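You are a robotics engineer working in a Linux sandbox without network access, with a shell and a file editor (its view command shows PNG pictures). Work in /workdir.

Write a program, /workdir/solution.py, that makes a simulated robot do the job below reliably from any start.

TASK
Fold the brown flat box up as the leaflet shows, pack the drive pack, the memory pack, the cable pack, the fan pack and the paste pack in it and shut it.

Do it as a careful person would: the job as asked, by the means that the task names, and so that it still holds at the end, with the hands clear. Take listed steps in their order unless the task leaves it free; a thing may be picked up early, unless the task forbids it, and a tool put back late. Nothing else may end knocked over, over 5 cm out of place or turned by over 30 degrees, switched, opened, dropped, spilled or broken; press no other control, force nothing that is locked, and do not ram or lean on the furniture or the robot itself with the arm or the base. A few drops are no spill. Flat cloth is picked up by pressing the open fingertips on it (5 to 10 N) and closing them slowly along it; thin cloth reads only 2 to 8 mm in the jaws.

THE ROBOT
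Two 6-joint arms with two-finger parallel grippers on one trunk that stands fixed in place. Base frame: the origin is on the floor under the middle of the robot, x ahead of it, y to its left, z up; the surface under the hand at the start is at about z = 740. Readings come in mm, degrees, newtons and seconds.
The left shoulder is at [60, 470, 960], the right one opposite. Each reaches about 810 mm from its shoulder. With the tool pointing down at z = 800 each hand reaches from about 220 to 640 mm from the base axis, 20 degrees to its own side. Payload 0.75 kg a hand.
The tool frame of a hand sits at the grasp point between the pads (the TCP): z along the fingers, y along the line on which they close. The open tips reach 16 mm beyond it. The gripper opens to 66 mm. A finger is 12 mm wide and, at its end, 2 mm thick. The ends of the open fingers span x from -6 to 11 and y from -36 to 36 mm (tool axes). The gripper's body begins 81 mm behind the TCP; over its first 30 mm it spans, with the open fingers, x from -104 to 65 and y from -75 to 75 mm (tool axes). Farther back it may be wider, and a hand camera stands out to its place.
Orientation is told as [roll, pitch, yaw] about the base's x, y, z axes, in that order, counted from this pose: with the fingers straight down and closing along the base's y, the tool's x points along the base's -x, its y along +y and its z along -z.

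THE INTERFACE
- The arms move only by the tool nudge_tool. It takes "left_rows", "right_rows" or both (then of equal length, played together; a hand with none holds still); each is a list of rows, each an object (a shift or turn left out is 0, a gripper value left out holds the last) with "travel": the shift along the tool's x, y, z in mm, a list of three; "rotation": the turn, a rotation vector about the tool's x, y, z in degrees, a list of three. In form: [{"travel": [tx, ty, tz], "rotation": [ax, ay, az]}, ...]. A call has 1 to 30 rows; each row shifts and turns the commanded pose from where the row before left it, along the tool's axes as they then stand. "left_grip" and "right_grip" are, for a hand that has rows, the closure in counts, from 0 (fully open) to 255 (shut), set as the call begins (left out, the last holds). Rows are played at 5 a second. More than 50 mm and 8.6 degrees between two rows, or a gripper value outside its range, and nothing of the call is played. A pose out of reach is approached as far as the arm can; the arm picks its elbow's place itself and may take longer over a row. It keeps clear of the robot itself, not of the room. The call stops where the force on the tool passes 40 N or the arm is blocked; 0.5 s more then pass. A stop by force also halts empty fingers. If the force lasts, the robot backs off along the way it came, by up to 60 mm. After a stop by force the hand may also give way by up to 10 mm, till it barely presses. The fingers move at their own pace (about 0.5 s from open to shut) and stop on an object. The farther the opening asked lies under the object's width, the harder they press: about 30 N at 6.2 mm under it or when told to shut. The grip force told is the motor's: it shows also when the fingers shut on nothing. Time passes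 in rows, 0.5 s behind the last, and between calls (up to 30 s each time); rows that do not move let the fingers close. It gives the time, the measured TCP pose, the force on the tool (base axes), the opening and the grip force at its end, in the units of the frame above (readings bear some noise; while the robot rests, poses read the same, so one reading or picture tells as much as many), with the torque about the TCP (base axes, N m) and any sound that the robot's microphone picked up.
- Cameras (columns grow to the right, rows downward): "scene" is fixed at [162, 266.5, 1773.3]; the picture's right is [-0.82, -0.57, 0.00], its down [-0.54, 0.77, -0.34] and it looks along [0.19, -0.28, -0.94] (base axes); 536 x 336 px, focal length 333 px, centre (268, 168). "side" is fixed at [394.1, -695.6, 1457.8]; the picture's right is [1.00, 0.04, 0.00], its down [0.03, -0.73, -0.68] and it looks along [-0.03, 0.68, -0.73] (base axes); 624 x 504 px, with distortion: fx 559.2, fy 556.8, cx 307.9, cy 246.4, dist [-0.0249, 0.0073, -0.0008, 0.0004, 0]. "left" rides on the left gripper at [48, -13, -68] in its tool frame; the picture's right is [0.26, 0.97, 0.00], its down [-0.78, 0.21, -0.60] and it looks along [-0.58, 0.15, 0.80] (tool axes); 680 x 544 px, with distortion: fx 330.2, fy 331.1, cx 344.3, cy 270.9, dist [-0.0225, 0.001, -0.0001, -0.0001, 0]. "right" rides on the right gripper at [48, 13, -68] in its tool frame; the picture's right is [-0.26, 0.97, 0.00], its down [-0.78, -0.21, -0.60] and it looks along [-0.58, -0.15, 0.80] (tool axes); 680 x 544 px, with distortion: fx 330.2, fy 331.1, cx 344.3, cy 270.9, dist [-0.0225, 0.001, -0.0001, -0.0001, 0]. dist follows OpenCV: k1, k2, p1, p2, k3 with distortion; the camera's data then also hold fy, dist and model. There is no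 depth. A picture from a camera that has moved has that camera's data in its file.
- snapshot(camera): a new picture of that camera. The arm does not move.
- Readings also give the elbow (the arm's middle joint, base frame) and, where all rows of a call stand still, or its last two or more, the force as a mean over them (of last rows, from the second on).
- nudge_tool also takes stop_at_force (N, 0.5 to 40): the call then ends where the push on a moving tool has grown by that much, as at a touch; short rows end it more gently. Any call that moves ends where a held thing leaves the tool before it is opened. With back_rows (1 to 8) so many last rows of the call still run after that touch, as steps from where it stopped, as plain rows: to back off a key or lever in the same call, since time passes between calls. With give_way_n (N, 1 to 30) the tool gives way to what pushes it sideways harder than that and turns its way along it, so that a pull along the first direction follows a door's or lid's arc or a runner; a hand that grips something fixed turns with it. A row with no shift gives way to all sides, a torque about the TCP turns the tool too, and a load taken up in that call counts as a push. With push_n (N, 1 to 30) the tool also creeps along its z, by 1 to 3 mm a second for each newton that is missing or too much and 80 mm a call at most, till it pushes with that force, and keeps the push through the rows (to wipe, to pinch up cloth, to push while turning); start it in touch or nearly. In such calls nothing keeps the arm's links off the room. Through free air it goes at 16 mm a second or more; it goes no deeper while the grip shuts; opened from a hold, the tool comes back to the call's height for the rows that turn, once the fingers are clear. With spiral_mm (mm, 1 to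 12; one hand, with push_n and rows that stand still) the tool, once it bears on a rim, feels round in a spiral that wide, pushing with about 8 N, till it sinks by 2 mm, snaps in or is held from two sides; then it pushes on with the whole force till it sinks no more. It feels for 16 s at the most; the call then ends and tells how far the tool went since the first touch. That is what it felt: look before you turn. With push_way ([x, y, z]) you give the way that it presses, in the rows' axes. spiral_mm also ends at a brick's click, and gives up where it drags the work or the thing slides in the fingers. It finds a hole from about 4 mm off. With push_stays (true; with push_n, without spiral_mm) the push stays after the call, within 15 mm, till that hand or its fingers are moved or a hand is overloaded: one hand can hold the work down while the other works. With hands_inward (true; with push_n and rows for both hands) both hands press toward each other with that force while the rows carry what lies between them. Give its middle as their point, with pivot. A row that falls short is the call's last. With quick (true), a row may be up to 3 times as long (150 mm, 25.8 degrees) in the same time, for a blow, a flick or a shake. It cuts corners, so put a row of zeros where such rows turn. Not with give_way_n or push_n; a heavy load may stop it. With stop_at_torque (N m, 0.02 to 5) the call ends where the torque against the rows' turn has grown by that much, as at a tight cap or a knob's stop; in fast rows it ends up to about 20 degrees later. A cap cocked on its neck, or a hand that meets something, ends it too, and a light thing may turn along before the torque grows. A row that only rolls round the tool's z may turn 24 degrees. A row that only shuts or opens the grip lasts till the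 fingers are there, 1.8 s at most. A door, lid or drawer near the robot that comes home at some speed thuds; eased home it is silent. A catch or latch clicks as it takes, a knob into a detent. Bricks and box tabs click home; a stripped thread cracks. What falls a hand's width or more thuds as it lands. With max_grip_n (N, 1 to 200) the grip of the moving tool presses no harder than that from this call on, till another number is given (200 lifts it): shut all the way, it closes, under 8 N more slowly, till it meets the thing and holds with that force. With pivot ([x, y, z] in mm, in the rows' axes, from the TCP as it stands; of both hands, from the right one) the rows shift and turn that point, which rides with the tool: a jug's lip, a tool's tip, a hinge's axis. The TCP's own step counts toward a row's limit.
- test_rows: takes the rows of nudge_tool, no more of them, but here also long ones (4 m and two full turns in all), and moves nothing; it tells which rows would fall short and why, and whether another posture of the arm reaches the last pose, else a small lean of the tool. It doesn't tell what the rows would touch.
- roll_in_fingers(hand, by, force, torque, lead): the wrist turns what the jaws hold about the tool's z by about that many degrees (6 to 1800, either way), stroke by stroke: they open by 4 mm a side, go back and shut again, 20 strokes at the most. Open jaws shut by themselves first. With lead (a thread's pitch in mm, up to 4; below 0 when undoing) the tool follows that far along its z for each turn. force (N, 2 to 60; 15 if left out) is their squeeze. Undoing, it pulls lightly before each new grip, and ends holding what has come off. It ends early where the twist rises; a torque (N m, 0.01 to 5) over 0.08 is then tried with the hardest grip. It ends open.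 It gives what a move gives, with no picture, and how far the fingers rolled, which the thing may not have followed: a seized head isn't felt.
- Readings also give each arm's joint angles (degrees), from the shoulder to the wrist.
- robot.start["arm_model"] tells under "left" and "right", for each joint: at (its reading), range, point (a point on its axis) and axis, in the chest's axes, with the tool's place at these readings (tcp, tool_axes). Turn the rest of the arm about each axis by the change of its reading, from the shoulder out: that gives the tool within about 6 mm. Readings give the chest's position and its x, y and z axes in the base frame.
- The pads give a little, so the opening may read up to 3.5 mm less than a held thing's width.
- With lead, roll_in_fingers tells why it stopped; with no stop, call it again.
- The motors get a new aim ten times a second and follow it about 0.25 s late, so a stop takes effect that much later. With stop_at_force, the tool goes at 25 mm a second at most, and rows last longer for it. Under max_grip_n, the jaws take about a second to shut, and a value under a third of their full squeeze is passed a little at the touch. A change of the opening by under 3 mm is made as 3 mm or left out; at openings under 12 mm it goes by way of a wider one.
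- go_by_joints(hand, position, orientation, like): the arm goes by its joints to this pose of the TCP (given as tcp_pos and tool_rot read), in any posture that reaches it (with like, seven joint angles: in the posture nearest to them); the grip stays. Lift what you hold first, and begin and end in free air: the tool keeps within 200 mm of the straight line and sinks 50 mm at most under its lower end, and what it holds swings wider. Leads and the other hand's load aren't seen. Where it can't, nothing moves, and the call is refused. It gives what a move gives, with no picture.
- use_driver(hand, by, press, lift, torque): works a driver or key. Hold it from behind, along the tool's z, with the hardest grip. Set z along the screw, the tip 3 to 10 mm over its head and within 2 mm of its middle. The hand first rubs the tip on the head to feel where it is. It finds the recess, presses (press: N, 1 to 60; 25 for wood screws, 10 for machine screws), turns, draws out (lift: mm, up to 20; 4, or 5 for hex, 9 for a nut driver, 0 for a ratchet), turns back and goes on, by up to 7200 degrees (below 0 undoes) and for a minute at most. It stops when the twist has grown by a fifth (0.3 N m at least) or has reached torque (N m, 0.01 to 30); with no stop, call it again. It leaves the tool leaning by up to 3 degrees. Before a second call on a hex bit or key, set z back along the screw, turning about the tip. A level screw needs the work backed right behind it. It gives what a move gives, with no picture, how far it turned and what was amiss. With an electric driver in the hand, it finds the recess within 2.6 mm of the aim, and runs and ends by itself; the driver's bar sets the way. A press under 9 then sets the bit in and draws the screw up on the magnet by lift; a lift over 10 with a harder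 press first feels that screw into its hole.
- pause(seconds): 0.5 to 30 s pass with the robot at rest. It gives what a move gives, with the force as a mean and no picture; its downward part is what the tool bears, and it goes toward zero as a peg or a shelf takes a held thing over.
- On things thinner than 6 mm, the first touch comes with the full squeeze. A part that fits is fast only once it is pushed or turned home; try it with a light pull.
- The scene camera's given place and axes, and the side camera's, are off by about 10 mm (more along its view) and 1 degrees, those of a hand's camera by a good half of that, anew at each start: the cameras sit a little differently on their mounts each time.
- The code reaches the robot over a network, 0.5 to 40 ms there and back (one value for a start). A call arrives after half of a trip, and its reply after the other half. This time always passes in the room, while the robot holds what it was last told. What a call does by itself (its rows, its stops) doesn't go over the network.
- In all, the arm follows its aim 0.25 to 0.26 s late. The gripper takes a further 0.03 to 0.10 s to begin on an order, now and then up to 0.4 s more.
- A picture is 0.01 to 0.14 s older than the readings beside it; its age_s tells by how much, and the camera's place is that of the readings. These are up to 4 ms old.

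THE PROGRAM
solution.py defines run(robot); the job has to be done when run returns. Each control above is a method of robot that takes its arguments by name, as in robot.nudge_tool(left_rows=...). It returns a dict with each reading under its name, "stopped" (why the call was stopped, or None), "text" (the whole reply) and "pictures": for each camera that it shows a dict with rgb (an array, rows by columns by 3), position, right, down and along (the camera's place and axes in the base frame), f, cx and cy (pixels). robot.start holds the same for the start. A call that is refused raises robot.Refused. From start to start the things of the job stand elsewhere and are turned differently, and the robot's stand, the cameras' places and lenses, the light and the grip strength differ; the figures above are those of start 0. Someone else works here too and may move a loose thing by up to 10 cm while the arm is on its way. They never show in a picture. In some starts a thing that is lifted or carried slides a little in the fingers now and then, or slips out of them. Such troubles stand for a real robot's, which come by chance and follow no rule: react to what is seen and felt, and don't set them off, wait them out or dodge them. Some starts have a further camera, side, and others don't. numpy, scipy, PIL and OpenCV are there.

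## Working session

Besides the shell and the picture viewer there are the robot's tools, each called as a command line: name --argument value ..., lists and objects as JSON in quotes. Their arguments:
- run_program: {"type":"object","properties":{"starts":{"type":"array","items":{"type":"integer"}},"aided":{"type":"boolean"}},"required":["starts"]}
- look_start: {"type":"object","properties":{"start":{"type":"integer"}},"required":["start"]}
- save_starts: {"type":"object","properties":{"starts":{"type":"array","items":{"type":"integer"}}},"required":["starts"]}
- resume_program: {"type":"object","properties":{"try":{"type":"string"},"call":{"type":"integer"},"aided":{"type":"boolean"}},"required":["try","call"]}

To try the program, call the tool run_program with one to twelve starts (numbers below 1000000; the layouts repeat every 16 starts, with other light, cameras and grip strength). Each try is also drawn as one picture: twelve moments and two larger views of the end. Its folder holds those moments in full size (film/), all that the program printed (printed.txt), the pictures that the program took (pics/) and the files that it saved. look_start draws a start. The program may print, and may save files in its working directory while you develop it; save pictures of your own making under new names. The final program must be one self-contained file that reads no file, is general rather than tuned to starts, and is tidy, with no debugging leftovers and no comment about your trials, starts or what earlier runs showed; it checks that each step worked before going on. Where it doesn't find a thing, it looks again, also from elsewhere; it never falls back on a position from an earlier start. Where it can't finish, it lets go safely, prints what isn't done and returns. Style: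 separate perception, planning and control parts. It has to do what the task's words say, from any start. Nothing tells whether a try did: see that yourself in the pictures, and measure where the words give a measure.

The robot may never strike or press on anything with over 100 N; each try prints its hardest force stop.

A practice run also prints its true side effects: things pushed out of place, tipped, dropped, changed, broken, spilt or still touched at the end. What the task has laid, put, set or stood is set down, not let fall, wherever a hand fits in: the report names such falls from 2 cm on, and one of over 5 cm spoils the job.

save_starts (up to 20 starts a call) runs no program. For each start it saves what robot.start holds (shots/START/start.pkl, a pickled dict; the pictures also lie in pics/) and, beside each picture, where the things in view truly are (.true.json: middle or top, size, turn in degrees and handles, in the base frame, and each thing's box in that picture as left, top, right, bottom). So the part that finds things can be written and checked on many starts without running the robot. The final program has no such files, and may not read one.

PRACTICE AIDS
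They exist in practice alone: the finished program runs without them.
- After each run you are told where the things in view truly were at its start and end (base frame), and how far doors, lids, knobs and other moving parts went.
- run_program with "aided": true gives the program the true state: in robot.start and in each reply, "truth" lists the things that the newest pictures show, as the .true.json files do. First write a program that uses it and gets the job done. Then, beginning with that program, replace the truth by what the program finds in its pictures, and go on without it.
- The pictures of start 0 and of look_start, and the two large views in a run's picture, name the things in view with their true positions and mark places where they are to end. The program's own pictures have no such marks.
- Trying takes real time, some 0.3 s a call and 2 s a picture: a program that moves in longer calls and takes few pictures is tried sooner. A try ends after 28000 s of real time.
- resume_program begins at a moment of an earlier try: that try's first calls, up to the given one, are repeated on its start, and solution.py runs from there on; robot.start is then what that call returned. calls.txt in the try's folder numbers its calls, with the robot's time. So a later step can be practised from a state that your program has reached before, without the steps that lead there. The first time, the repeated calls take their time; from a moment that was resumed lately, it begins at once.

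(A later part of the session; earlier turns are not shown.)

```bash
cd /workdir && cat src/b_see2.py src/c_plan.py
```

```text
# ---- finding things on the table

# How far red and blue stand over green in each thing, as logarithms beside the table's: the two ends of a range.
HUES = {"table": ((0, 0), (-0.03, 0.03)), "card": ((0.37, -0.38), (0.41, -0.44)), "paste": ((0.19, -0.11), (0.23, -0.15)),
        "drive": ((-0.03, 0.2), (-0.4, 0.45)), "memory": ((-0.36, -0.24), (-0.4, -0.65)),
        "cable": ((0.37, -0.58), (0.42, -1.7)), "fan": ((0.9, 0.15), (1.1, -0.3))}
SHINE = {"drive": 0.9, "memory": 0.8, "cable": 1.3, "fan": 1.1, "paste": 1.4}     # their brightness beside the table's
WORKTOP = box_frame(480, 0, 0), 330, 670          # the middle and half the size of the part of the table that is searched


def hue_distance(hue, name):
    start, end = np.array(HUES[name], np.float32)
    share = np.clip((hue - start) @ (end - start) / np.sum((end - start) ** 2), 0, 1)
    return np.linalg.norm(hue - start - share[..., None] * (end - start), axis=-1)


class Chart:
    """A picture laid out flat on a grid in the xy plane of a frame."""

    def __init__(self, scene, picture, frame, half_x, half_y, cell):
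        self.frame, self.cell, self.table_hue = frame, cell, scene.table_hue.get(picture.name)
        self.grid = np.stack(np.meshgrid(np.arange(-half_x, half_x, cell), np.arange(-half_y, half_y, cell), [0.0]), -1)[:, :, 0]
        self.pixels = picture.project(scene.camera(picture), apply(frame, self.grid)).astype(np.float32)
        self.hue, self.brightness = self.lay_out(picture.hue), self.lay_out(picture.brightness)
        self.hidden = self.lay_out(scene.hidden(picture)) > 0
        self.lit = (self.brightness > 0.3 * np.percentile(picture.brightness, 75)) & ~self.hidden

    def lay_out(self, image):
        return cv2.remap(image.astype(np.float32), self.pixels, None, cv2.INTER_LINEAR)

    def like(self, *names):
        """1 where the hue is that of one of these things, 0 where it is that of another or too dark to tell."""
        distances = {name: hue_distance(self.hue - self.table_hue, name) for name in HUES}
        own = np.min([distances.pop(name) for name in names], axis=0)
        other = np.min(list(distances.values()), axis=0)
        return np.clip((other / (other + own + 1e-6) - 0.3) / 0.4, 0, 1) * self.lit

    def shining(self, name, ground):
        """Like the top of a pack, in hue and in brightness beside the ground around it; its lettering is filled in."""
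        window = (int(110 / self.cell),) * 2
        usual = (cv2.blur(self.brightness * ground, window) + 0.1) / (cv2.blur(ground, window) + 0.001)
        top = self.like(name) * np.clip((self.brightness / usual / SHINE[name] - 0.45) / 0.3, 0, 1)
        disc = cv2.getStructuringElement(cv2.MORPH_ELLIPSE, (2 * int(11 / self.cell) + 1,) * 2)
        return cv2.morphologyEx(top.astype(np.float32), cv2.MORPH_CLOSE, disc)

    def patch(self, reach, yaw):
        """The coordinates, in a thing's own turned frame, of the cells round its middle."""
        steps = np.arange(-int(reach / self.cell), int(reach / self.cell) + 1) * self.cell
        x, y = np.meshgrid(steps, steps)
        return x * cos(yaw) + y * sin(yaw), y * cos(yaw) - x * sin(yaw)

    def band(self, distance, low, high):
        """A stencil of the cells whose distance lies between these two."""
        return np.clip(0.5 + np.minimum(distance - low, high - distance) / self.cell, 0, 1)

    def best(self, terms, yaws):
        """Where, and turned how, the means of some layers under their stencils add up to most: that sum and the frame."""
        best = (-np.inf, None)
        for yaw in yaws:
            total = sum(cv2.filter2D(layer.astype(np.float32), -1, (stencil / np.abs(stencil).sum()).astype(np.float32),
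                                     borderType=cv2.BORDER_CONSTANT) for layer, stencil in terms(yaw))
            at = np.unravel_index(total.argmax(), total.shape)
            if total[at] > best[0]:
                best = (float(total[at]), self.frame @ rigid(self.grid[at], rotation(Z * yaw)))
        return best


def place_of(frame):
    return np.array([*frame[:2, 3], heading_of(frame)])


def search_box(scene, picture, yaws):
    """The best match anywhere on the table for the box as it is believed to be folded: its score and its place."""
    chart, eye = Chart(scene, picture, *WORKTOP, 4.0), scene.camera(picture)[:3, 3]
    warmth = chart.lay_out(picture.warmth)
    middle = chart.lit & (np.abs(chart.grid[..., 0] + 40) < 140) & (np.abs(chart.grid[..., 1]) < 500)
    table, card = scene.tones.get(picture.name) or np.percentile(warmth[middle], (20, 80))
    score = np.where(chart.lit, (warmth - table) / (card - table), 0.5)
    votes = (np.abs(score - 1) < 0.3).astype(np.float32) - (score < 0.3)

    def terms(yaw):
        mask = np.zeros((201, 201), np.uint8)
        for corners in scene.solids(box_frame(*scene.place[:2], yaw)):
            shadow = eye + (corners - eye) * (eye[2] - TABLE) / (eye[2] - corners[:, 2:])
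            cells = (shadow[:, :2] - scene.place[:2]) / chart.cell + 100
            cv2.fillConvexPoly(mask, cv2.convexHull(np.round(cells).astype(np.int32)), 1)
        return [(votes, 2.0 * mask - cv2.dilate(mask, np.ones((11, 11), np.uint8)))]

    score, frame = chart.best(terms, yaws)
    return score, place_of(frame)


SWING = {"side": (0, 112), "front ear": (-70, 112), "back ear": (-70, 112), "wing": (0, 120), "flap": (0, 112)}
# Rough shapes that the front wall and the lid may have.
SHAPES = {"front": [{"front": front, "ridge": ridge, "inner": inner} for front in range(0, 91, 10)
                    for ridge, inner in ((0, 0), (30, 65), (55, 54), (79, 101))],
          "back": [{"back": back, "lid": lid, "flap": 62} for back in range(0, 91, 9) for lid in range(0, 82, 9)] + [SHUT]}
LOST = 0.05                       # with a greater misfit the box isn't where or how it is believed to be


def refit(scene, pictures, screens=()):
    for picture in pictures:
        scene.fit(picture, screens)


def reach_of(scene, name):
    """Solids round all the places where a crease may bring its panels."""
    shapes = SHAPES[name][::7] if name in SHAPES else [{name: angle} for angle in np.linspace(*SWING[kind(name)], 5)]
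    swept = np.concatenate([np.vstack([apply(poses[kin], SLABS[kin]) for kin in family(name)])
                            for poses in (fold(scene.frame, {**scene.angles, **shape}) for shape in shapes)])
    corners = swept[ConvexHull(swept).vertices]
    return corners + 6 * unit(corners - corners.mean(0))


def read_crease(scene, pictures, name):
    """Set a crease's angle to the one at which its panel's edges show best; the expected angle is favoured."""
    index = scene.ANGLE[name]
    expected, spread = scene.mean[index], max(math.sqrt(scene.covariance[index, index]), 3.0)
    angles = np.arange(*SWING[kind(name)], 2.0)
    marks = [scene.edge_marks(pictures, [name], {name: angle}).sum() for angle in angles]
    marks = np.convolve(marks, [0.25, 0.5, 0.25], "same") - np.minimum(0.5 * ((angles - expected) / spread) ** 2, 5)
    near = angles[(marks > marks.max() - 1.5) & (np.abs(angles - angles[marks.argmax()]) < 12)]
    scene.expect_angle(name, near.mean(), max(near.std(), 1.5))


def read_shape(scene, pictures, root):
    """Set the creases of the front wall or the lid to the shape that fits the pictures best."""
    trials = [scene.supposing()]
    for number in np.argsort(-scene.agreement(pictures, SHAPES[root]))[:3]:
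        trials.append(scene.supposing())
        for name, angle in SHAPES[root][number].items():
            trials[-1].expect_angle(name, angle, 6)
    for trial in trials:
        refit(trial, pictures)
    marks = np.array([trial.edge_marks(pictures).sum() + 0.1 * trial.agreement(pictures)[0] for trial in trials])
    scene.adopt(trials[(marks + [8, 0, 0, 0]).argmax()])


def loose_creases(locked):
    """The creases that a knock may have changed; the front wall's and the back wall's stand for all beyond them."""
    return [name for name in CREASES if (name in SHAPES or kind(name) in SWING) and not (locked and name in LOCKED)]


def fits_pictures(scene, pictures, names=PANELS):
    marks = scene.edge_marks(pictures, names)
    return scene.misfit(pictures, names) < LOST and marks.sum() > 0.1 * (len(marks) - 30)


def make_out(scene, pictures, doubtful):
    """Find the box's place and read these creases in the pictures, the scene camera's first; tells if all fits."""
    sure = [name for name in PANELS if not any(name in family(crease) for crease in doubtful)]
    scene.expect_place()
    refit(scene, pictures[::-1], [reach_of(scene, name) for name in doubtful])
    if not fits_pictures(scene, pictures, sure):
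        scene.expect_place(search_box(scene, pictures[0], scene.place[2] + np.arange(-60, 61, 3))[1], 10.0, 3.0)
        refit(scene, pictures, [reach_of(scene, name) for name in doubtful])
    for name in CREASES:
        if name in SHAPES and name in doubtful:
            read_shape(scene, pictures, name)
        elif name in doubtful or PANELS[name][0] in set(SIDES) & set(doubtful):
            read_crease(scene, pictures, name)
    refit(scene, pictures)
    return fits_pictures(scene, pictures)


def search_leaflet(scene, picture):
    """The best match for the leaflet's white foot: its score and its frame."""
    chart = Chart(scene, picture, box_frame(670, 0, 0), 190, 480, 4.0)
    paper = chart.like("paste") * (chart.brightness > 0.6 * np.percentile(chart.brightness, 60))

    def terms(yaw):
        x, y = chart.patch(250, yaw)
        outside = np.maximum(-x, np.abs(y) - 210)
        return [(paper, chart.band(outside, -12, 0) * (x < 24) - chart.band(outside, 0, 12) * (x < 0))]

    return chart.best(terms, range(-24, 25, 2))


def match_pack(scene, picture, name, frame, half, cell, yaws):
    """The best match for a pack that stands on the xy plane of a frame: its score and its frame."""
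    width, length, height = PACKS[name]
    chart = Chart(scene, picture, frame @ rigid(Z * height), *half, cell)
    ground = chart.like("table", "card")
    top = chart.shining(name, ground)
    if name == "paste" and scene.leaflet is not None:
        on_leaflet = apply(inverse(scene.leaflet) @ chart.frame, chart.grid)
        top *= (on_leaflet[..., 0] < -12) | (np.abs(on_leaflet[..., 1]) > 290)

    def terms(yaw):
        x, y = chart.patch(math.hypot(width, length) / 2 + 20, yaw)
        outside = np.maximum(np.abs(x) - width / 2, np.abs(y) - length / 2)
        return [(top, chart.band(outside, -8, 0)), (-top, chart.band(outside, 0, 7)),
                (0.4 * (ground + chart.hidden - 1), chart.band(outside, 7, 16))]

    score, found = chart.best(terms, yaws)
    return score, found @ rigid(Z * -height)


def in_tray(scene, name, frame):
    """Whether a pack in this frame lies wholly over the box's floor."""
    return bool((np.abs(apply(inverse(scene.frame) @ frame, pack_points(name))[:, :2]) < (SIDE_U + 4, WALL_V + 4)).all())


def level_under(scene, name, frame):
    """How high over the table a pack lies that is seen in this frame: it may have fallen on others in the box."""
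    points = apply(inverse(scene.frame) @ frame, pack_points(name))
    borne = np.zeros(len(points), bool)
    for other, place in scene.packed.items():
        borne |= (2 * np.abs(apply(inverse(place), points)[:, :2]) < PACKS[other][:2]).all(1)
    return CARD * in_tray(scene, name, frame) + PACKS[name][2] * min(2.5 * borne.mean(), 1.0)


def search_pack(scene, picture, name):
    """The best match for a pack anywhere on the table: its score and its frame."""
    score, frame = match_pack(scene, picture, name, WORKTOP[0], WORKTOP[1:], 3.0, range(0, 180, 10))
    sight = scene.camera(picture)[:3, 3] - apply(frame, Z * PACKS[name][2])
    return score, rigid(sight / sight[2] * level_under(scene, name, frame)) @ frame


def locate_pack(scene, picture, name, near, reach):
    """Look for a pack within this reach of a frame, and measure it: the match's score and the pack's frame."""
    _, rough = match_pack(scene, picture, name, near, (reach + 60,) * 2, 2.5, range(-90, 90, 8))
    return match_pack(scene, picture, name, rough, (75, 75), 1.0, np.arange(-6, 7, 1.5))


def bare_table(scene, pictures):
    """The points of the table on which nothing lies."""
    blue = seen = 0
    for picture in pictures:
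        chart = Chart(scene, picture, *WORKTOP, 6.0)
        blue = blue + np.maximum(chart.like("table"), (chart.brightness > 235) & (chart.hue[..., 0] < -0.03))
        seen = seen + chart.lit
    return apply(chart.frame, chart.grid[blue > 0.55 * seen + 0.1])[:, :2]


# ============================================================ planning

PLATFORM_X, PLATFORM_Z = 180.0, 833.0             # the front and top of the robot's stand
STRETCHED = 28.0                                  # the elbow's angle from which on the arm presses well
PINCH = 44.0                                      # the opening with which a hand comes down over a wall
ROOMY = 20.0                                      # more room than this is of no use
# Balls (x, y, z, radius) that cover the gripper's body, and one finger of the shut hand.
BODY_BALLS = np.array([(x, y, z, 6) for x in (-30, 22) for y in (-69, 69) for z in (-86, -104)]
                      + [(52, y, -88, 16) for y in (-13, 13)] + [(-84, 0, -118, 30), (-50, 0, -125, 22)]
                      + [(-8, y, -97, 22) for y in (-40, 0, 40)] + [(0, 0, -145, 38), (0, 0, -195, 38)], float)
FINGER_BALLS = np.array([(4, 1, 11, 5), (3, 3, 0, 8), (2, 6, -16, 12), (-2, 9, -36, 16), (-8, 8, -58, 20)], float)
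FINGERS = 2 * len(FINGER_BALLS)
# Corners of the two shut fingers, from their tips back.
STICK = np.array([(x, side * (2 + 0.4 * depth), 16 - depth) for depth in range(0, 60, 8) for side in (1, -1)
                  for x in (-1 - 0.37 * depth, 9 + 0.21 * depth)])


def balls(hand, pose, joints, opening=WIDEST):
    """Rows of centre and radius for balls round the fingers, the gripper and the forearm."""
    _, _, points = forward(hand, joints)
    finger = FINGER_BALLS + [0, (opening or 0) / 2, 0, 0]
    own = np.vstack([finger, finger * [1, -1, 1, 1], BODY_BALLS])
    forearm = [(*(points[3] + share * (points[2] - points[3])), 36) for share in (0.2, 0.4, 0.6, 0.8)]
    return np.vstack([np.column_stack([apply(pose, own[:, :3]), own[:, 3]]), forearm])


def gap(first, second):
    return (cdist(first[:, :3], second[:, :3]) - first[:, 3:] - second[:, 3]).min()


def other_hand(hand):
    return HANDS[hand == "left"]


def tool_pose(point, along, across, at=TIP):
    """The pose with the tool's point `at` on `point`, its fingers pointing `along` and closing `across`."""
    axes = aligned(along, np.asarray(across, float))
    return rigid(np.asarray(point, float) - axes @ at, axes)


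def facing(point, along, heading):
    """The pose with the fingertips at `point` and the hand's camera looking toward a compass heading."""
    return tool_pose(point, along, (-sin(heading), cos(heading), 0))


def moved(pose, shift):
    return rigid(shift) @ pose


def backed(pose, distance):
    """The pose drawn back along the fingers."""
    return pose @ rigid((0, 0, -distance))


def parked(hand):
    side = -MIRROR[hand]
    return facing((290, 400 * side, TABLE + 230), -Z, -50 * side)


def joint_path(hand, start, end, count):
    """Poses on the way with the joints turning evenly, lifted to be no lower than the straight line."""
    first, last = solve(hand, start), solve(hand, end)
    poses = []
    for share in np.arange(1, count) / count:
        pose = forward(hand, first + share * (last - first))[0]
        lifted = moved(pose, Z * max(0.0, start[2, 3] + share * (end[2, 3] - start[2, 3]) - pose[2, 3]))
        poses.append(pose if solve(hand, lifted) is None else lifted)
    return poses + [end]


def passed_through(paths):
    """The poses {hand: pose} that the hands have, a finger's width apart, on their way along these paths."""
    for leg in range(len(paths[HANDS[0]]) - 1):
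        count = math.ceil(max(np.dot(apart(*path[leg:leg + 2]), (1, 1.5)) for path in paths.values()) / 30)
        for share in (np.arange(count) + 1) / count:
            yield {hand: between(*path[leg:leg + 2], share) for hand, path in paths.items()}


class Plan:
    """Poses that a hand is to pass through, how much they are disliked, and the choices that led to them."""

    def __init__(self, hand, poses, penalty=0.0, opening=WIDEST, **choices):
        self.hand, self.poses, self.penalty, self.opening = hand, poses, penalty, opening
        self.room = None
        vars(self).update(choices)

    @property
    def score(self):
        return self.room - self.penalty

    def balls(self):
        return np.vstack([balls(self.hand, pose, solve(self.hand, pose), self.opening) for pose in self.poses])


def required(plan):
    if plan is None:
        raise Failed("there is no room for the hands")
    return plan


class Space:
    """Where the hands may be: within reach, and clear of the table, the stand, standing things and each other."""

    def __init__(self, scene, frame=None, angles=None, without=()):
        self.scene = scene
        self.frame = scene.frame if frame is None else frame
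        self.angles = {**scene.angles, **(angles or {})}
        self.panels = fold(self.frame, self.angles)
        points = np.vstack([apply(self.panels[name], SURFACE[name]) for name in PANELS if name not in without]
                           + [scene.obstacles(without)])
        points = points[points[:, 2] > TABLE + 9]
        self.things = cKDTree(points) if len(points) else None

    def hinge(self, name):
        return hinge_frame(self.panels[PANELS[name][0]], name)

    def room(self, hand, pose, opening=WIDEST, other=None, berth=3.0):
        """The least margin (about mm) that this pose leaves; with no opening given, the fingers may touch things."""
        joints = solve(hand, pose)
        if joints is None:
            return -100.0
        readings = joints - self.scene.joint_errors(hand)
        margin = 2 * min((readings - JOINT_RANGE[0]).min(), (JOINT_RANGE[1] - readings).min())
        margin = min(margin, 0.8 * (joints[2] - STRETCHED))
        if margin < 0:
            return margin
        own = balls(hand, pose, joints, opening)
        if hand in self.scene.carried:
            own = np.vstack([own, *([*apply(pose, (x, 0, 8)), 28] for x in (-26, 4, 34))])
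        table = (own[FINGERS:, 2] - own[FINGERS:, 3]).min() - TABLE - 4
        stand = (np.maximum(own[:, 0] - PLATFORM_X, own[:, 2] - PLATFORM_Z) - own[:, 3]).min() - 16
        margin = min(margin, 3 * table, stand)
        if self.things is not None:
            checked = own[FINGERS:] if opening is None else own
            margin = min(margin, 2 * ((self.things.query(checked[:, :3])[0] - checked[:, 3]).min() - berth))
        return margin if other is None else min(margin, gap(own, other) - 20)

    def fits(self, plan, other=None):
        plan.room = ROOMY
        for pose in plan.poses:
            plan.room = min(plan.room, self.room(plan.hand, pose, plan.opening, other))
            if plan.room < 0:
                return False
        wrists = np.array([solve(plan.hand, pose)[3:] for pose in plan.poses])
        return np.abs(np.diff(wrists, axis=0)).max(initial=0) < 120

    def best(self, plans, other=None):
        """The plan with the most room for its penalty, or None if none fits."""
        best = None
        for plan in sorted(plans, key=lambda plan: plan.penalty):
            if best is not None and ROOMY - plan.penalty <= best.score:
                break
            if self.fits(plan, other) and (best is None or plan.score > best.score):
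                best = plan
        return best

    def fitting(self, plans):
        return sorted(filter(self.fits, plans), key=lambda plan: -plan.score)

    def arch(self, hand, stations, height):
        """A path through these poses with the joints turning evenly, lifted to this height where the arm can."""
        def lifted(pose):
            rises = np.linspace(max(0.0, TABLE + height - pose[2, 3]), 0, 6)
            return next((raised for raised in (moved(pose, Z * rise) for rise in rises) if self.room(hand, raised) > 8), pose)

        way = [pose for start, end in zip(stations, stations[1:]) for pose in joint_path(hand, start, end, 6)]
        return [stations[0], *map(lifted, [stations[0], *way]), stations[-1]]

    def room_along(self, paths, openings):
        """The least margin on these paths; things get a wider berth the farther a hand is from its path's ends."""
        least = ROOMY
        for poses in passed_through(paths):
            joints = {hand: solve(hand, pose) for hand, pose in poses.items()}
            if any(angles is None for angles in joints.values()):
                return -np.inf
            own = {hand: balls(hand, pose, joints[hand], openings[hand]) for hand, pose in poses.items()}
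            for hand, pose in poses.items():
                away = min(np.dot(apart(pose, paths[hand][end]), (1, 0.5)) for end in (0, -1))
                if away > 15:
                    least = min(least, self.room(hand, pose, openings[hand], own[other_hand(hand)], min(0.3 * away - 8, 22)))
        return least

    def route(self, starts, ends, openings):
        """Paths {hand: poses} of equal length on which the hands get to their ends through free air."""
        def choices():
            yield {hand: [starts[hand], *joint_path(hand, starts[hand], end, 4)] for hand, end in ends.items()}
            for detour, height in itertools.product((0, 1), (150, 220, 300)):
                paths = {hand: self.arch(hand, [starts[hand], *[parked(hand)] * detour, end], height) for hand, end in ends.items()}
                yield paths
                for first in ends if len(ends) == 2 and height == 220 else ():
                    yield {hand: path + path[-1:] * len(path) if hand == first else path[:1] * len(path) + path
                           for hand, path in paths.items()}

        tried = []
        for paths in choices():
            resting = {hand: [start] * max(map(len, paths.values())) for hand, start in starts.items()}
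            tried.append((self.room_along({**resting, **paths}, openings), paths))
            if tried[-1][0] >= 6:
                break
        else: ROUTE(self, starts, ends, openings, [room for room, _ in tried])  # DEV
        return max(tried, key=by_score)[1]


def paired(plans, holds, cost=lambda plan, hold: 0.0):
    """The best of these fitting plans beside which the other hand can take one of the fitting holds."""
    best, best_score = None, -np.inf
    for plan, hold in itertools.product(plans, holds):
        penalty = plan.penalty + hold.penalty + cost(plan, hold)
        if hold.hand != plan.hand and plan.room + hold.room - penalty > best_score:
            room = gap(plan.balls, hold.balls) - 20
            score = min(plan.room, room) + min(hold.room, room) - penalty
            if room > 0 and score > best_score:
                best, best_score = (plan, hold), score
    if best is None:
        return None
    best[0].hold, best[0].worth = best[1], best_score
    return best[0]


def pressing_plans(hands, spots):
    """Ways to press the shut fingers on one of these (point, penalty), leaning back toward the shoulder."""
    plans = []
    for hand, (point, penalty), lean, swing, roll in itertools.product(
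            hands, spots, (12, 25, 37, 48), (0, -25, 25, -50, 50), (0, 90, 180, 270)):
        way = rotation(Z * swing) @ unit((point - SHOULDER[hand]) * [1, 1, 0])
        axes = aligned(way * sin(lean) - Z * cos(lean), np.cross(Z, way)) @ rotation(Z * roll)
        pose = rigid(point - Z * ((STICK - TIP) @ axes[2]).min() - axes @ TIP, axes)
        plans.append(Plan(hand, [pose, moved(pose, Z * 75)], penalty + 0.15 * lean + 0.03 * abs(swing), 0.0,
                          wall=None, point=point))
    return plans


def pinching_plans(hands, space, walls, bite=30.0):
    """Ways to take one of these walls between the fingers, if it stands."""
    plans = []
    for hand, wall, along, lean, flip in itertools.product(hands, walls, (0, -25, 25, -50, 50, -62, 62), range(-45, 46, 15), (1, -1)):
        if space.angles[wall] > 62 and abs(along) < HALF_WIDTH[kind(wall)] - 10:
            axes = aligned(rotation(Z * lean) @ -X, Z * flip)
            upright = space.hinge(wall) @ (rigid(X * -3.3) @ turn(Y, -90) if wall == "front" else turn(Y, -87))
            pose = upright @ rigid((LENGTH[kind(wall)] - bite + 5 * abs(sin(lean)), along, 0) - axes @ TIP, axes)
            plans.append(Plan(hand, [pose, moved(pose, Z * 70)], 0.08 * abs(lean) + 0.03 * abs(along), PINCH,
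                              wall=wall, point=apply(pose, TIP)))
    return plans


def hinge_frame(parent_pose, name):
    """A frame amid a panel's crease: x leads into the flat panel, y along the crease, z off its inner face."""
    _, point, way, _ = PANELS[name]
    return parent_pose @ rigid((*point, CARD / 2), np.column_stack([(*way, 0), np.cross(Z, (*way, 0)), Z]))


def hinge_force(hinge, angle, inward=0.0, onward=0.0):
    """A force toward the crease and one that folds the panel on, in the base frame."""
    return hinge[:3, :3] @ rotation(Y * -angle) @ [-inward, 0, onward]


class Scoop:
    """One finger, the outer (1) or the inner (-1), set to work on a panel whose crease is level."""

    def __init__(self, along, lean, flip, finger=1):
        self.along, self.lean, self.flip, self.finger = along, lean, flip, finger

    def contact(self, opening=WIDEST):
        return TIP + Y * self.flip * self.finger * opening / 2

    def at(self, hinge, radius, angle, above=0.0, tilt=6.0, opening=WIDEST):
        """The fingertip so far from the crease, where the panel lies when folded by this angle."""
        axes = rotation(Y * tilt) @ aligned(rotation(X * self.lean) @ -Z, X * self.flip)
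        height = radius * sin(angle) + above + 4.5 * abs(sin(self.lean)) - CARD / 2
        return hinge @ rigid((radius * cos(angle), self.along, height) - axes @ self.contact(opening), axes)


def against_ear(space, name, angle, axes, clear=0.0):
    """The pose in which the shut fingers, coming from above, just touch an ear that is folded by this angle."""
    ear = hinge_frame(space.panels[PANELS[name][0]], name) @ turn(Y, -angle)
    up = ear[:3, 1] * np.sign(ear[2, 1])
    tip = ear[:3, 3] + 42 * ear[:3, 0]
    tip += up * (TABLE + 13 - tip[2]) / up[2]
    corners = (STICK - TIP) @ axes.T
    reach = (corners[corners[:, 2] < 44] @ ear[:3, 2]).max()
    return rigid(tip - unit(ear[:3, 2] * [1, 1, 0]) * (reach + CARD / 2 + clear) - axes @ TIP, axes)
```

```bash
cd /workdir && sed -n 1,330p src/c_steps.py
```

```text
# ---- plans for the folding steps

TIPPED = 50.0                     # how far the blank is tipped over a pinned panel
# Tipping it by a finger under its edge: its angle, the hand's tilt, the finger's depth and its push.
REGRIP = [(3.5, 9, 13, 2), (4, 9, 13, 5), (13, 12, 14, 5), (24, 20, 18, 4), (36, 27, 24, 2.5), (TIPPED - 2, 30, 26, 2)]
# A crease springs back to about two thirds of these angles.
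OVERFOLD = {"side": 149.0, "front ear": 146.0, "back ear": 160.0, "wing": 156.0}
LEANS = range(-30, 31, 10)


def offsets(name):
    return [along for along in (0, -28, 28, -55, 55) if abs(along) < HALF_WIDTH[kind(name)]]


def working_hands(plans):
    """The hands that may hold while one of these plans is worked."""
    return sorted({other_hand(plan.hand) for plan in plans})


def far_side(scene):
    return "side+" if cos(scene.place[2]) > 0 else "side-"


def plan_tipping(scene, name):
    """Pin this flat side, tip the blank up over it by the edge of its twin, then pinch the twin and set it down."""
    space = Space(scene, without=family(twin(name)))
    pivot = space.hinge(name) @ turn(Z, 180)
    length = LENGTH[kind(name)]
    span = np.linalg.norm((space.hinge(twin(name)) - pivot)[:3, 3])
    plans = []
    for hand, along, lean, flip in itertools.product(HANDS, offsets(name), range(-20, 21, 10), (1, -1)):
        scoop = Scoop(along, lean, flip)
        poses = [scoop.at(pivot, span + length + 7, 0, above) for above in (75, 0)]
        poses += [scoop.at(pivot, span + length, angle, 0, tilt) for angle, tilt in ((TIPPED - 4, 6), (TIPPED, 30))]
        poses += [scoop.at(pivot @ rigid(X * span), length - 25, 90, above, 0, 0) for above in (0, 70)]
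        stiff = abs(np.dot(unit((poses[1][:3, 3] - SHOULDER[hand]) * [1, 1, 0]), pivot[:3, 0]))
        plans.append(Plan(hand, poses, 0.5 * abs(lean) + 0.04 * abs(along) + 15 * stiff, scoop=scoop, span=span))
    plans = space.fitting(plans)
    raised = Space(scene, pivot @ turn(Y, -TIPPED - 4) @ inverse(pivot) @ space.frame, {name: TIPPED + 4})
    points = [apply(pivot, (-22, along, CARD / 2)) for along in offsets(name)]
    spots = [(point, 0.1 * abs(apply(inverse(space.frame), point)[1] - 30)) for point in points]
    return paired(plans, raised.fitting(pressing_plans(working_hands(plans), spots)),
                  lambda plan, hold: 0.15 * abs(apply(inverse(pivot), hold.point)[1] - plan.scoop.along))


def plan_sweep(scene, name):
    """Fold a side or a wing over with one finger, the other hand pressing beside it."""
    space = Space(scene, without=family(name))
    hinge, length = space.hinge(name), LENGTH[kind(name)]
    plans = []
    for hand, along, lean, flip in itertools.product(HANDS, offsets(name), LEANS, (1, -1)):
        scoop = Scoop(along, lean, flip)
        poses = [scoop.at(hinge, length + beyond, angle, above) for beyond, angle, above in
                 ((6, 0, 75), (6, 0, 0), (0, 45, 0), (-12, 90, 0), (-12, OVERFOLD[kind(name)], 0), (-4, 50, 50))]
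        plans.append(Plan(hand, poses, 0.3 * abs(lean) + 0.04 * abs(along), scoop=scoop))
    plans = space.fitting(plans)
    spots = [(apply(hinge, (-depth, along, CARD / 2)), 0.08 * depth) for depth in (65, 90, 115)
             for along in np.linspace(-1, 1, 5) * (75 if kind(name) == "wing" else 60)]
    return paired(plans, Space(scene).fitting(pressing_plans(working_hands(plans), spots)),
                  lambda plan, hold: 0.1 * abs(apply(inverse(hinge), hold.point)[1] - plan.scoop.along))


def plan_ear(scene, name):
    """Sweep an ear inward with the shut fingers, the other hand holding its side."""
    side = PANELS[name][0]
    space = Space(scene, without=[name, side])
    corner, angle = np.sign(SLABS[name].mean(0) * [1, 1, 0]), space.angles[name]
    first = angle - 15 if angle > 25 else min(angle, -32.0)
    wanted = space.frame[:3, :3] @ unit(corner * [-1, 1, 0]) * 0.27
    plans = []
    for hand, (lean, way), heading in itertools.product(
            HANDS, [(0, 0)] + list(itertools.product((15, 28), range(0, 360, 30))), range(0, 360, 90)):
        top = np.array([sin(lean) * cos(way), sin(lean) * sin(way), cos(lean)])
        if np.dot(top, wanted) >= 0:
            axes = facing(np.zeros(3), -top, heading + heading_of(space.frame) + 45)[:3, :3]
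            start, end = against_ear(space, name, first, axes, 8), against_ear(space, name, 76, axes)
            sweep = [against_ear(space, name, angle, axes) for angle in (50, 100, OVERFOLD[kind(name)])]
            plans.append(Plan(hand, [moved(start, Z * 65), start, *sweep, moved(end, Z * 65)],
                              30 * np.linalg.norm(top[:2] - wanted[:2]), 0.0, axes=axes, first=first))
    plans, whole = space.fitting(plans), Space(scene)
    return paired(plans, whole.fitting(pinching_plans(working_hands(plans), whole, [side, "front"])))


LIFT = 45.0                       # how far the box is lifted for a finger to get under it
RIDGE = rigid((-3.0, 0.0, 55.0))                  # from the front wall's crease to its top, when it stands
# The inner finger's way: radius and angle about the crease, then about the ridge with the hand's tilt, opening and push.
FRONT_SWEEP = [(88, 22), (88, 45), (88, 70), (90, 90)]
ROLL = [(37, 118, 40, 25, 6), (36, 150, 40, 50, 7), (36, 180, 32, 50, 7), (37, 208, 15, 39, 6), (36, 225, 2, 31, 6)]


def plan_front(scene):
    """Get under the front panels while the other hand lifts the box, raise them and roll them over."""
    space = Space(scene, without=family("front") + ["front ear+", "front ear-"])
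    hinge = space.hinge("front")
    plans = []
    for hand, along, lean, flip in itertools.product(HANDS, (0, -25, 25), range(-20, 21, 10), (1, -1)):
        scoop = Scoop(along, lean, flip, -1)
        poses = [scoop.at(hinge, 135, 0, above, 40, 0) for above in (75, 8)] + [scoop.at(hinge, 88, 70, 0, 40, 0)]
        poses += [scoop.at(hinge @ RIDGE, radius, angle, 0, *grip) for radius, angle, *grip, _ in ROLL[1::3]]
        poses += [scoop.at(hinge, 14, 100, above, 0, 12) for above in (0, 70)]
        plans.append(Plan(hand, poses, 0.4 * abs(lean) + 0.05 * abs(along), 20.0, scoop=scoop))
    plans, whole = space.fitting(plans), Space(scene)
    return paired(plans, whole.fitting(pinching_plans(working_hands(plans), whole, SIDES)),
                  lambda plan, hold: 1.5 * max(0, 87 - scene.angles[twin(hold.wall)]))


TIPPING = {"wing": (45.0, 22.0), "flap": (16.0, 26.0)}     # the tray's tilt, and the angle at which the panel is pinched
PINCH_FOLD = 108.0                # how far it is folded then; the flap is left at that, so that it grips the front wall
BITE = 27.0                       # how far a panel goes in between the fingers


def tipped(space, name, share=1.0):
    """The box's frame when it is tipped over its far edge, so that a wing or the flap leaves the table."""
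    if name == "flap":
        reach = FLAP_V + WALL_V + CARD / 2
    else:
        reach = WING_U + max(SIDE_U + CARD / 2, WING_U + LENGTH["wing"] * cos(space.angles[twin(name)]))
    hinge = space.hinge(name)
    return turn(hinge[:3, 1], -share * TIPPING[kind(name)][0], apply(hinge, (-reach, 0, -CARD / 2))) @ space.frame


def pinching_panel(space, name, scoop, angle, share=0.0):
    """The pose that has a wing or the flap in its fingers, folded by this angle, with the box tipped by that share."""
    hinge = tipped(space, name, share) @ inverse(space.frame) @ space.hinge(name)
    return scoop.at(hinge, LENGTH[kind(name)] - BITE, angle, 0, 90 - angle, 0)


def front_holds(scene, plans, later=lambda pinch: []):
    """The pinches on the front wall that go with these plans, and from which the hand can also take some later poses."""
    whole, bare = Space(scene), Space(scene, without=list(PANELS))
    holds = whole.fitting(pinching_plans(working_hands(plans), whole, ["front"], 20 if scene.packed else 30))
    for hold in holds:
        poses = later(hold.poses[0])
        hold.room = min(hold.room, ROOMY, *(bare.room(hold.hand, pose, 20.0) for pose in poses))
        hold.poses += poses
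    return [hold for hold in holds if hold.room > 0]


def plan_lid_panel(scene, name):
    """Pinch a wing or the flap while the other hand tips the tray, set its crease down and fold it over."""
    space, plans = Space(scene, None, {"back": 0, "lid": 0}, without=[name]), []
    for hand, along, lean, flip in itertools.product(HANDS, offsets(name), LEANS, (1, -1)):
        scoop = Scoop(along, lean, flip)
        pinch = pinching_panel(space, name, scoop, TIPPING[kind(name)][1], 1.0)
        poses = [backed(pinch, 65), pinch] + [pinching_panel(space, name, scoop, angle) for angle in (90, PINCH_FOLD)]
        plans.append(Plan(hand, poses, 0.3 * abs(lean) + 0.04 * abs(along), 20.0, scoop=scoop, start_opening=WIDEST))
    plans, tipping = space.fitting(plans), tipped(space, name) @ inverse(space.frame)
    return paired(plans, front_holds(scene, plans, lambda pinch: [tipping @ pinch]))


# The way of the fingertips on the lid's outer face: the back wall's angle, the lid's, and how far from its crease.
RAISING = [(16, 4, 135), (35, 8, 125), (55, 9, 115), (75, 9, 110), (88, 12, 105)]
CLOSING = RAISING[:4] + [(90, 14, 96), (90, 30, 90), (90, 44, 88)]
AJAR = (90, 64, 85)
TUCKING = [(67, 96), (68, 102), (70, 104), (72, 104), (75, 104), (79, 104)]       # the lid's angle and the flap's
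STRADDLE = 45.0                   # the opening that takes the lid's front corner
LID_CREASE = np.array([0.0, WALL_V, 55.0])


def lid_panels(frame, back, lid, flap=0.0):
    return fold(frame, {**dict.fromkeys(CREASES, 0.0), "back": back, "lid": lid, "flap": flap})


def on_lid(frame, axes, back, lid, radius, along=0.0):
    """The pose with the fingertips on the lid's outer face, and the way in which they push it."""
    panel = lid_panels(frame, back, lid)["lid"]
    reach = ((STICK[:4] - TIP) @ axes.T @ panel[:3, 2]).max()
    return rigid(apply(panel, (along, LID_V + radius, -reach)) - axes @ TIP, axes), panel[:3, 2]


def under_lid(frame, axes, beyond):
    """The pose with the fingertips low over the table, so far beyond the end of the flat lid."""
    return rigid(apply(frame, (0, FLAP_V + beyond, 15)) - axes @ TIP, axes)


def on_flap(lid, flap, radius=25.0):
    """A point on the flap's outer face, in the box's frame."""
    return apply(lid_panels(np.eye(4), 90, lid, flap)["flap"], (0, FLAP_V + radius, 0))


def astride_lid(frame, scoop, lid, point):
    """The pose with one fingertip at this point before the flap and the other on the lid."""
    below = np.dot(LID_CREASE - point, (0, cos(lid), sin(lid))) + CARD / 2
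    tilt = math.degrees(math.asin(below / STRADDLE)) - (90 - lid)
    axes = rotation(X * tilt) @ aligned(rotation(Y * scoop.lean) @ -Z, -Y * scoop.flip)
    return frame @ rigid(point + X * scoop.along + Z * 4.5 * abs(sin(scoop.lean)) - axes @ scoop.contact(STRADDLE), axes)


def behind_box(frame, axes, along):
    """The pose with the shut fingertips on the table and the fingers against the back wall."""
    corners = (STICK - TIP) @ axes.T @ frame[:3, :3]
    height = -corners[:, 2].min()
    reach = -corners[corners[:, 2] + height < 58, 1].min()
    return rigid(apply(frame, (along, WALL_V + reach, height)) - axes @ TIP, axes)


def plan_tuck(scene, plan):
    """How the holding hand takes the lid over from the pushing hand, which then backs the box."""
    frame = scene.frame
    pusher, hand = on_lid(frame, plan.axes, *AJAR)[0], plan.hold.hand
    space, tucks = Space(scene, without=list(PANELS)), []
    for along, lean, flip in itertools.product((0, -25, 25, -45, 45), LEANS, (1, -1)):
        scoop = Scoop(along, lean, flip)
        poses = [astride_lid(frame, scoop, lid, on_flap(lid, flap)) for lid, flap in ((66, 55), (79, 110))]
        poses += [astride_lid(frame, scoop, 91, np.array([0, -WALL_V, 64]))]
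        tucks.append(Plan(hand, [plan.hold.poses[-1], *poses], 0.2 * abs(lean) + 0.05 * abs(along), STRADDLE, scoop=scoop))
    tuck = space.best(tucks, balls(plan.hand, pusher, solve(plan.hand, pusher), 0.0)[FINGERS:])
    if tuck is None:
        return None
    stops = []
    for tilt, lean in itertools.product((4, 12), LEANS):
        upright = frame[:3, :3] @ rotation(Y * lean) @ (0, -sin(tilt), -cos(tilt))
        stop = behind_box(frame, aligned(upright, plan.axes[:, 1]), tuck.scoop.along)
        stops.append(Plan(plan.hand, [pusher, moved(stop, Z * 70), stop], 0.2 * abs(lean) + 0.3 * tilt, 0.0))
    tuck.stop = space.best(stops, tuck.balls[len(tuck.balls) // 4:])
    return tuck.stop and tuck


def behind_lid(frame, axes):
    """The pose in which the shut fingers wait behind the half-raised lid."""
    return moved(on_lid(frame, axes, *RAISING[0])[0], frame[:3, 1] * 45 + Z * 10)


def from_under_lid(frame, pinch):
    """The poses by which a hand that pinches the front wall gets out from under the lid."""
    out = backed(pinch, 45)
    return [out, moved(out, frame[:3, 1] * -70 + Z * 25), moved(out, frame[:3, 1] * -70 + Z * 90)]


def pushing_plans(space, way):
    """The fitting plans for shut fingers that lean toward the tray and follow way(axes)."""
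    plans = []
    for hand, tilt, swing, roll in itertools.product(HANDS, (36, 46), range(-45, 46, 15), (0, 90, 180, 270)):
        axes = space.frame[:3, :3] @ rotation(Z * swing) @ aligned((0, -sin(tilt), -cos(tilt)), X) @ rotation(Z * roll)
        plans.append(Plan(hand, way(axes), 0.15 * abs(swing) + 0.3 * (46 - tilt), 0.0, axes=axes))
    return space.fitting(plans)


def plan_raising(scene):
    """One hand gets under the lid while the other tips the tray, and raises it with the back wall."""
    space = Space(scene, without=family("back"))
    frame, tipping = space.frame, tipped(space, "flap") @ inverse(space.frame)

    def way(axes):
        start = under_lid(frame, axes, 50)
        return [moved(start, Z * 70), start, *(on_lid(frame, axes, *step)[0] for step in RAISING[2::2]), behind_lid(frame, axes)]

    plans = pushing_plans(space, way)
    return paired(plans, front_holds(scene, plans, lambda pinch: [tipping @ pinch]))


def plan_shutting(scene):
    """One hand pushes the lid over while the other, leaning out of its way, holds the tray and then tucks the flap in."""
    space = Space(scene, without=family("back"))
    frame = space.frame
    plans = pushing_plans(space, lambda axes: [behind_lid(frame, axes), on_lid(frame, axes, *CLOSING[4])[0]])
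    plans = [plan for plan in plans if space.room(plan.hand, on_lid(frame, plan.axes, *AJAR)[0], 0.0) > 0]
    covered = Space(scene, None, dict(zip(("back", "lid"), CLOSING[-1])), without=set(PANELS) - set(family("back")))
    holds = front_holds(scene, plans, lambda pinch: from_under_lid(frame, pinch))
    for hold in holds:
        hold.room = min(hold.room, *(covered.room(hold.hand, pose, 18.0) for pose in hold.poses[:1] + hold.poses[2:]))
    holds = [hold for hold in holds if hold.room > 0]
    for _ in range(4):
        plan = paired(plans, holds)
        if plan is None:
            return None
        plan.tuck = plan_tuck(scene, plan)
        if plan.tuck is not None:
            return plan
        plans.remove(plan)
    return None


def box_way(start, end):
    """The moves that take the box from one place to another, bit by bit."""
    change = np.array([end[0] - start[0], end[1] - start[1], wrap(end[2] - start[2])])
    parts = 2 + int(abs(change[2]) // 15)
    return [box_frame(*(start + change * part / parts)) @ inverse(box_frame(*start)) for part in range(parts + 1)]


def plan_carry(scene, place):
    """Take the box by a standing wall and draw it to this place."""
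    space, plans = Space(scene), []
    for plan in space.fitting(pinching_plans(HANDS, space, ("side+", "side-", "front"), 22 if scene.packed else 30)):
        way = [move @ plan.poses[0] for move in box_way(scene.place, place)]
        plans.append(Plan(plan.hand, [*way, moved(way[-1], Z * 70)], plan.penalty + ROOMY - plan.room, PINCH, hold=plan))
    return Space(scene, without=list(PANELS)).best(plans)


def plan_slide(scene, place):
    """Press on both flat ends of the box and draw it to this place. Only nearly upright fingers grip the card."""
    space, bare = Space(scene), Space(scene, without=list(PANELS))
    moves = box_way(scene.place, place)
    lid_hand = "left" if cos(scene.place[2]) > 0 else "right"
    plans = {}
    for hand, lines in ((lid_hand, (190, 235, 280, 115)), (other_hand(lid_hand), (-60, -112, -170, 0))):
        plans[hand] = []
        for u, v, lean, heading in itertools.product((0, -50, 50), lines, (0, 12), range(0, 360, 45)):
            point = apply(space.frame, (u, v, CARD + 4.5 * sin(lean)))
            pose = facing(point, unit((point - SHOULDER[hand]) * [1, 1, 0]) * sin(lean) - Z * cos(lean), heading)
            poses = [moved(pose, Z * 75), *(move @ pose for move in moves), moved(moves[-1] @ pose, Z * 75)]
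            if space.fits(Plan(hand, poses[:2], opening=0.0)):
                plans[hand].append(Plan(hand, poses, 0.4 * lean + 0.04 * abs(u) + lines.index(v), 0.0))
    return paired(*(bare.fitting(choices)[:40] for choices in plans.values()))


# ---- plans for the packs

LOOKING = 105.0                   # from how far above a pack or its slot a hand looks at it


def around_pack(name, lean, flip, cant=0.0):
    """The tool's pose in a pack's frame with the pack between its fingertips; leaning keeps the pads flat on it."""
    axes = rotation(Y * cant) @ aligned(rotation(X * lean) @ -Z, X * flip)
    height = 9.5 + 3 * abs(sin(lean)) + PACKS[name][0] / 2 * abs(sin(cant))
    return rigid(Z * height - axes @ (TIP - 5 * Z), axes)


def turned_alike(name, frame):
    """The frames in which a pack would lie just the same."""
    return [frame @ turn(Z, yaw) for yaw in range(0, 360, 90 if PACKS[name][0] == PACKS[name][1] else 180)]


def room_in_tray(frame, pose, opening):
    """How far the fingers stay from the tray's walls; outside the tray they have room enough."""
    corners = apply(inverse(frame) @ pose, STICK + np.sign(STICK) * Y * opening / 2)
    if np.abs(corners[0, :2]).max() > 104:
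        return ROOMY
```

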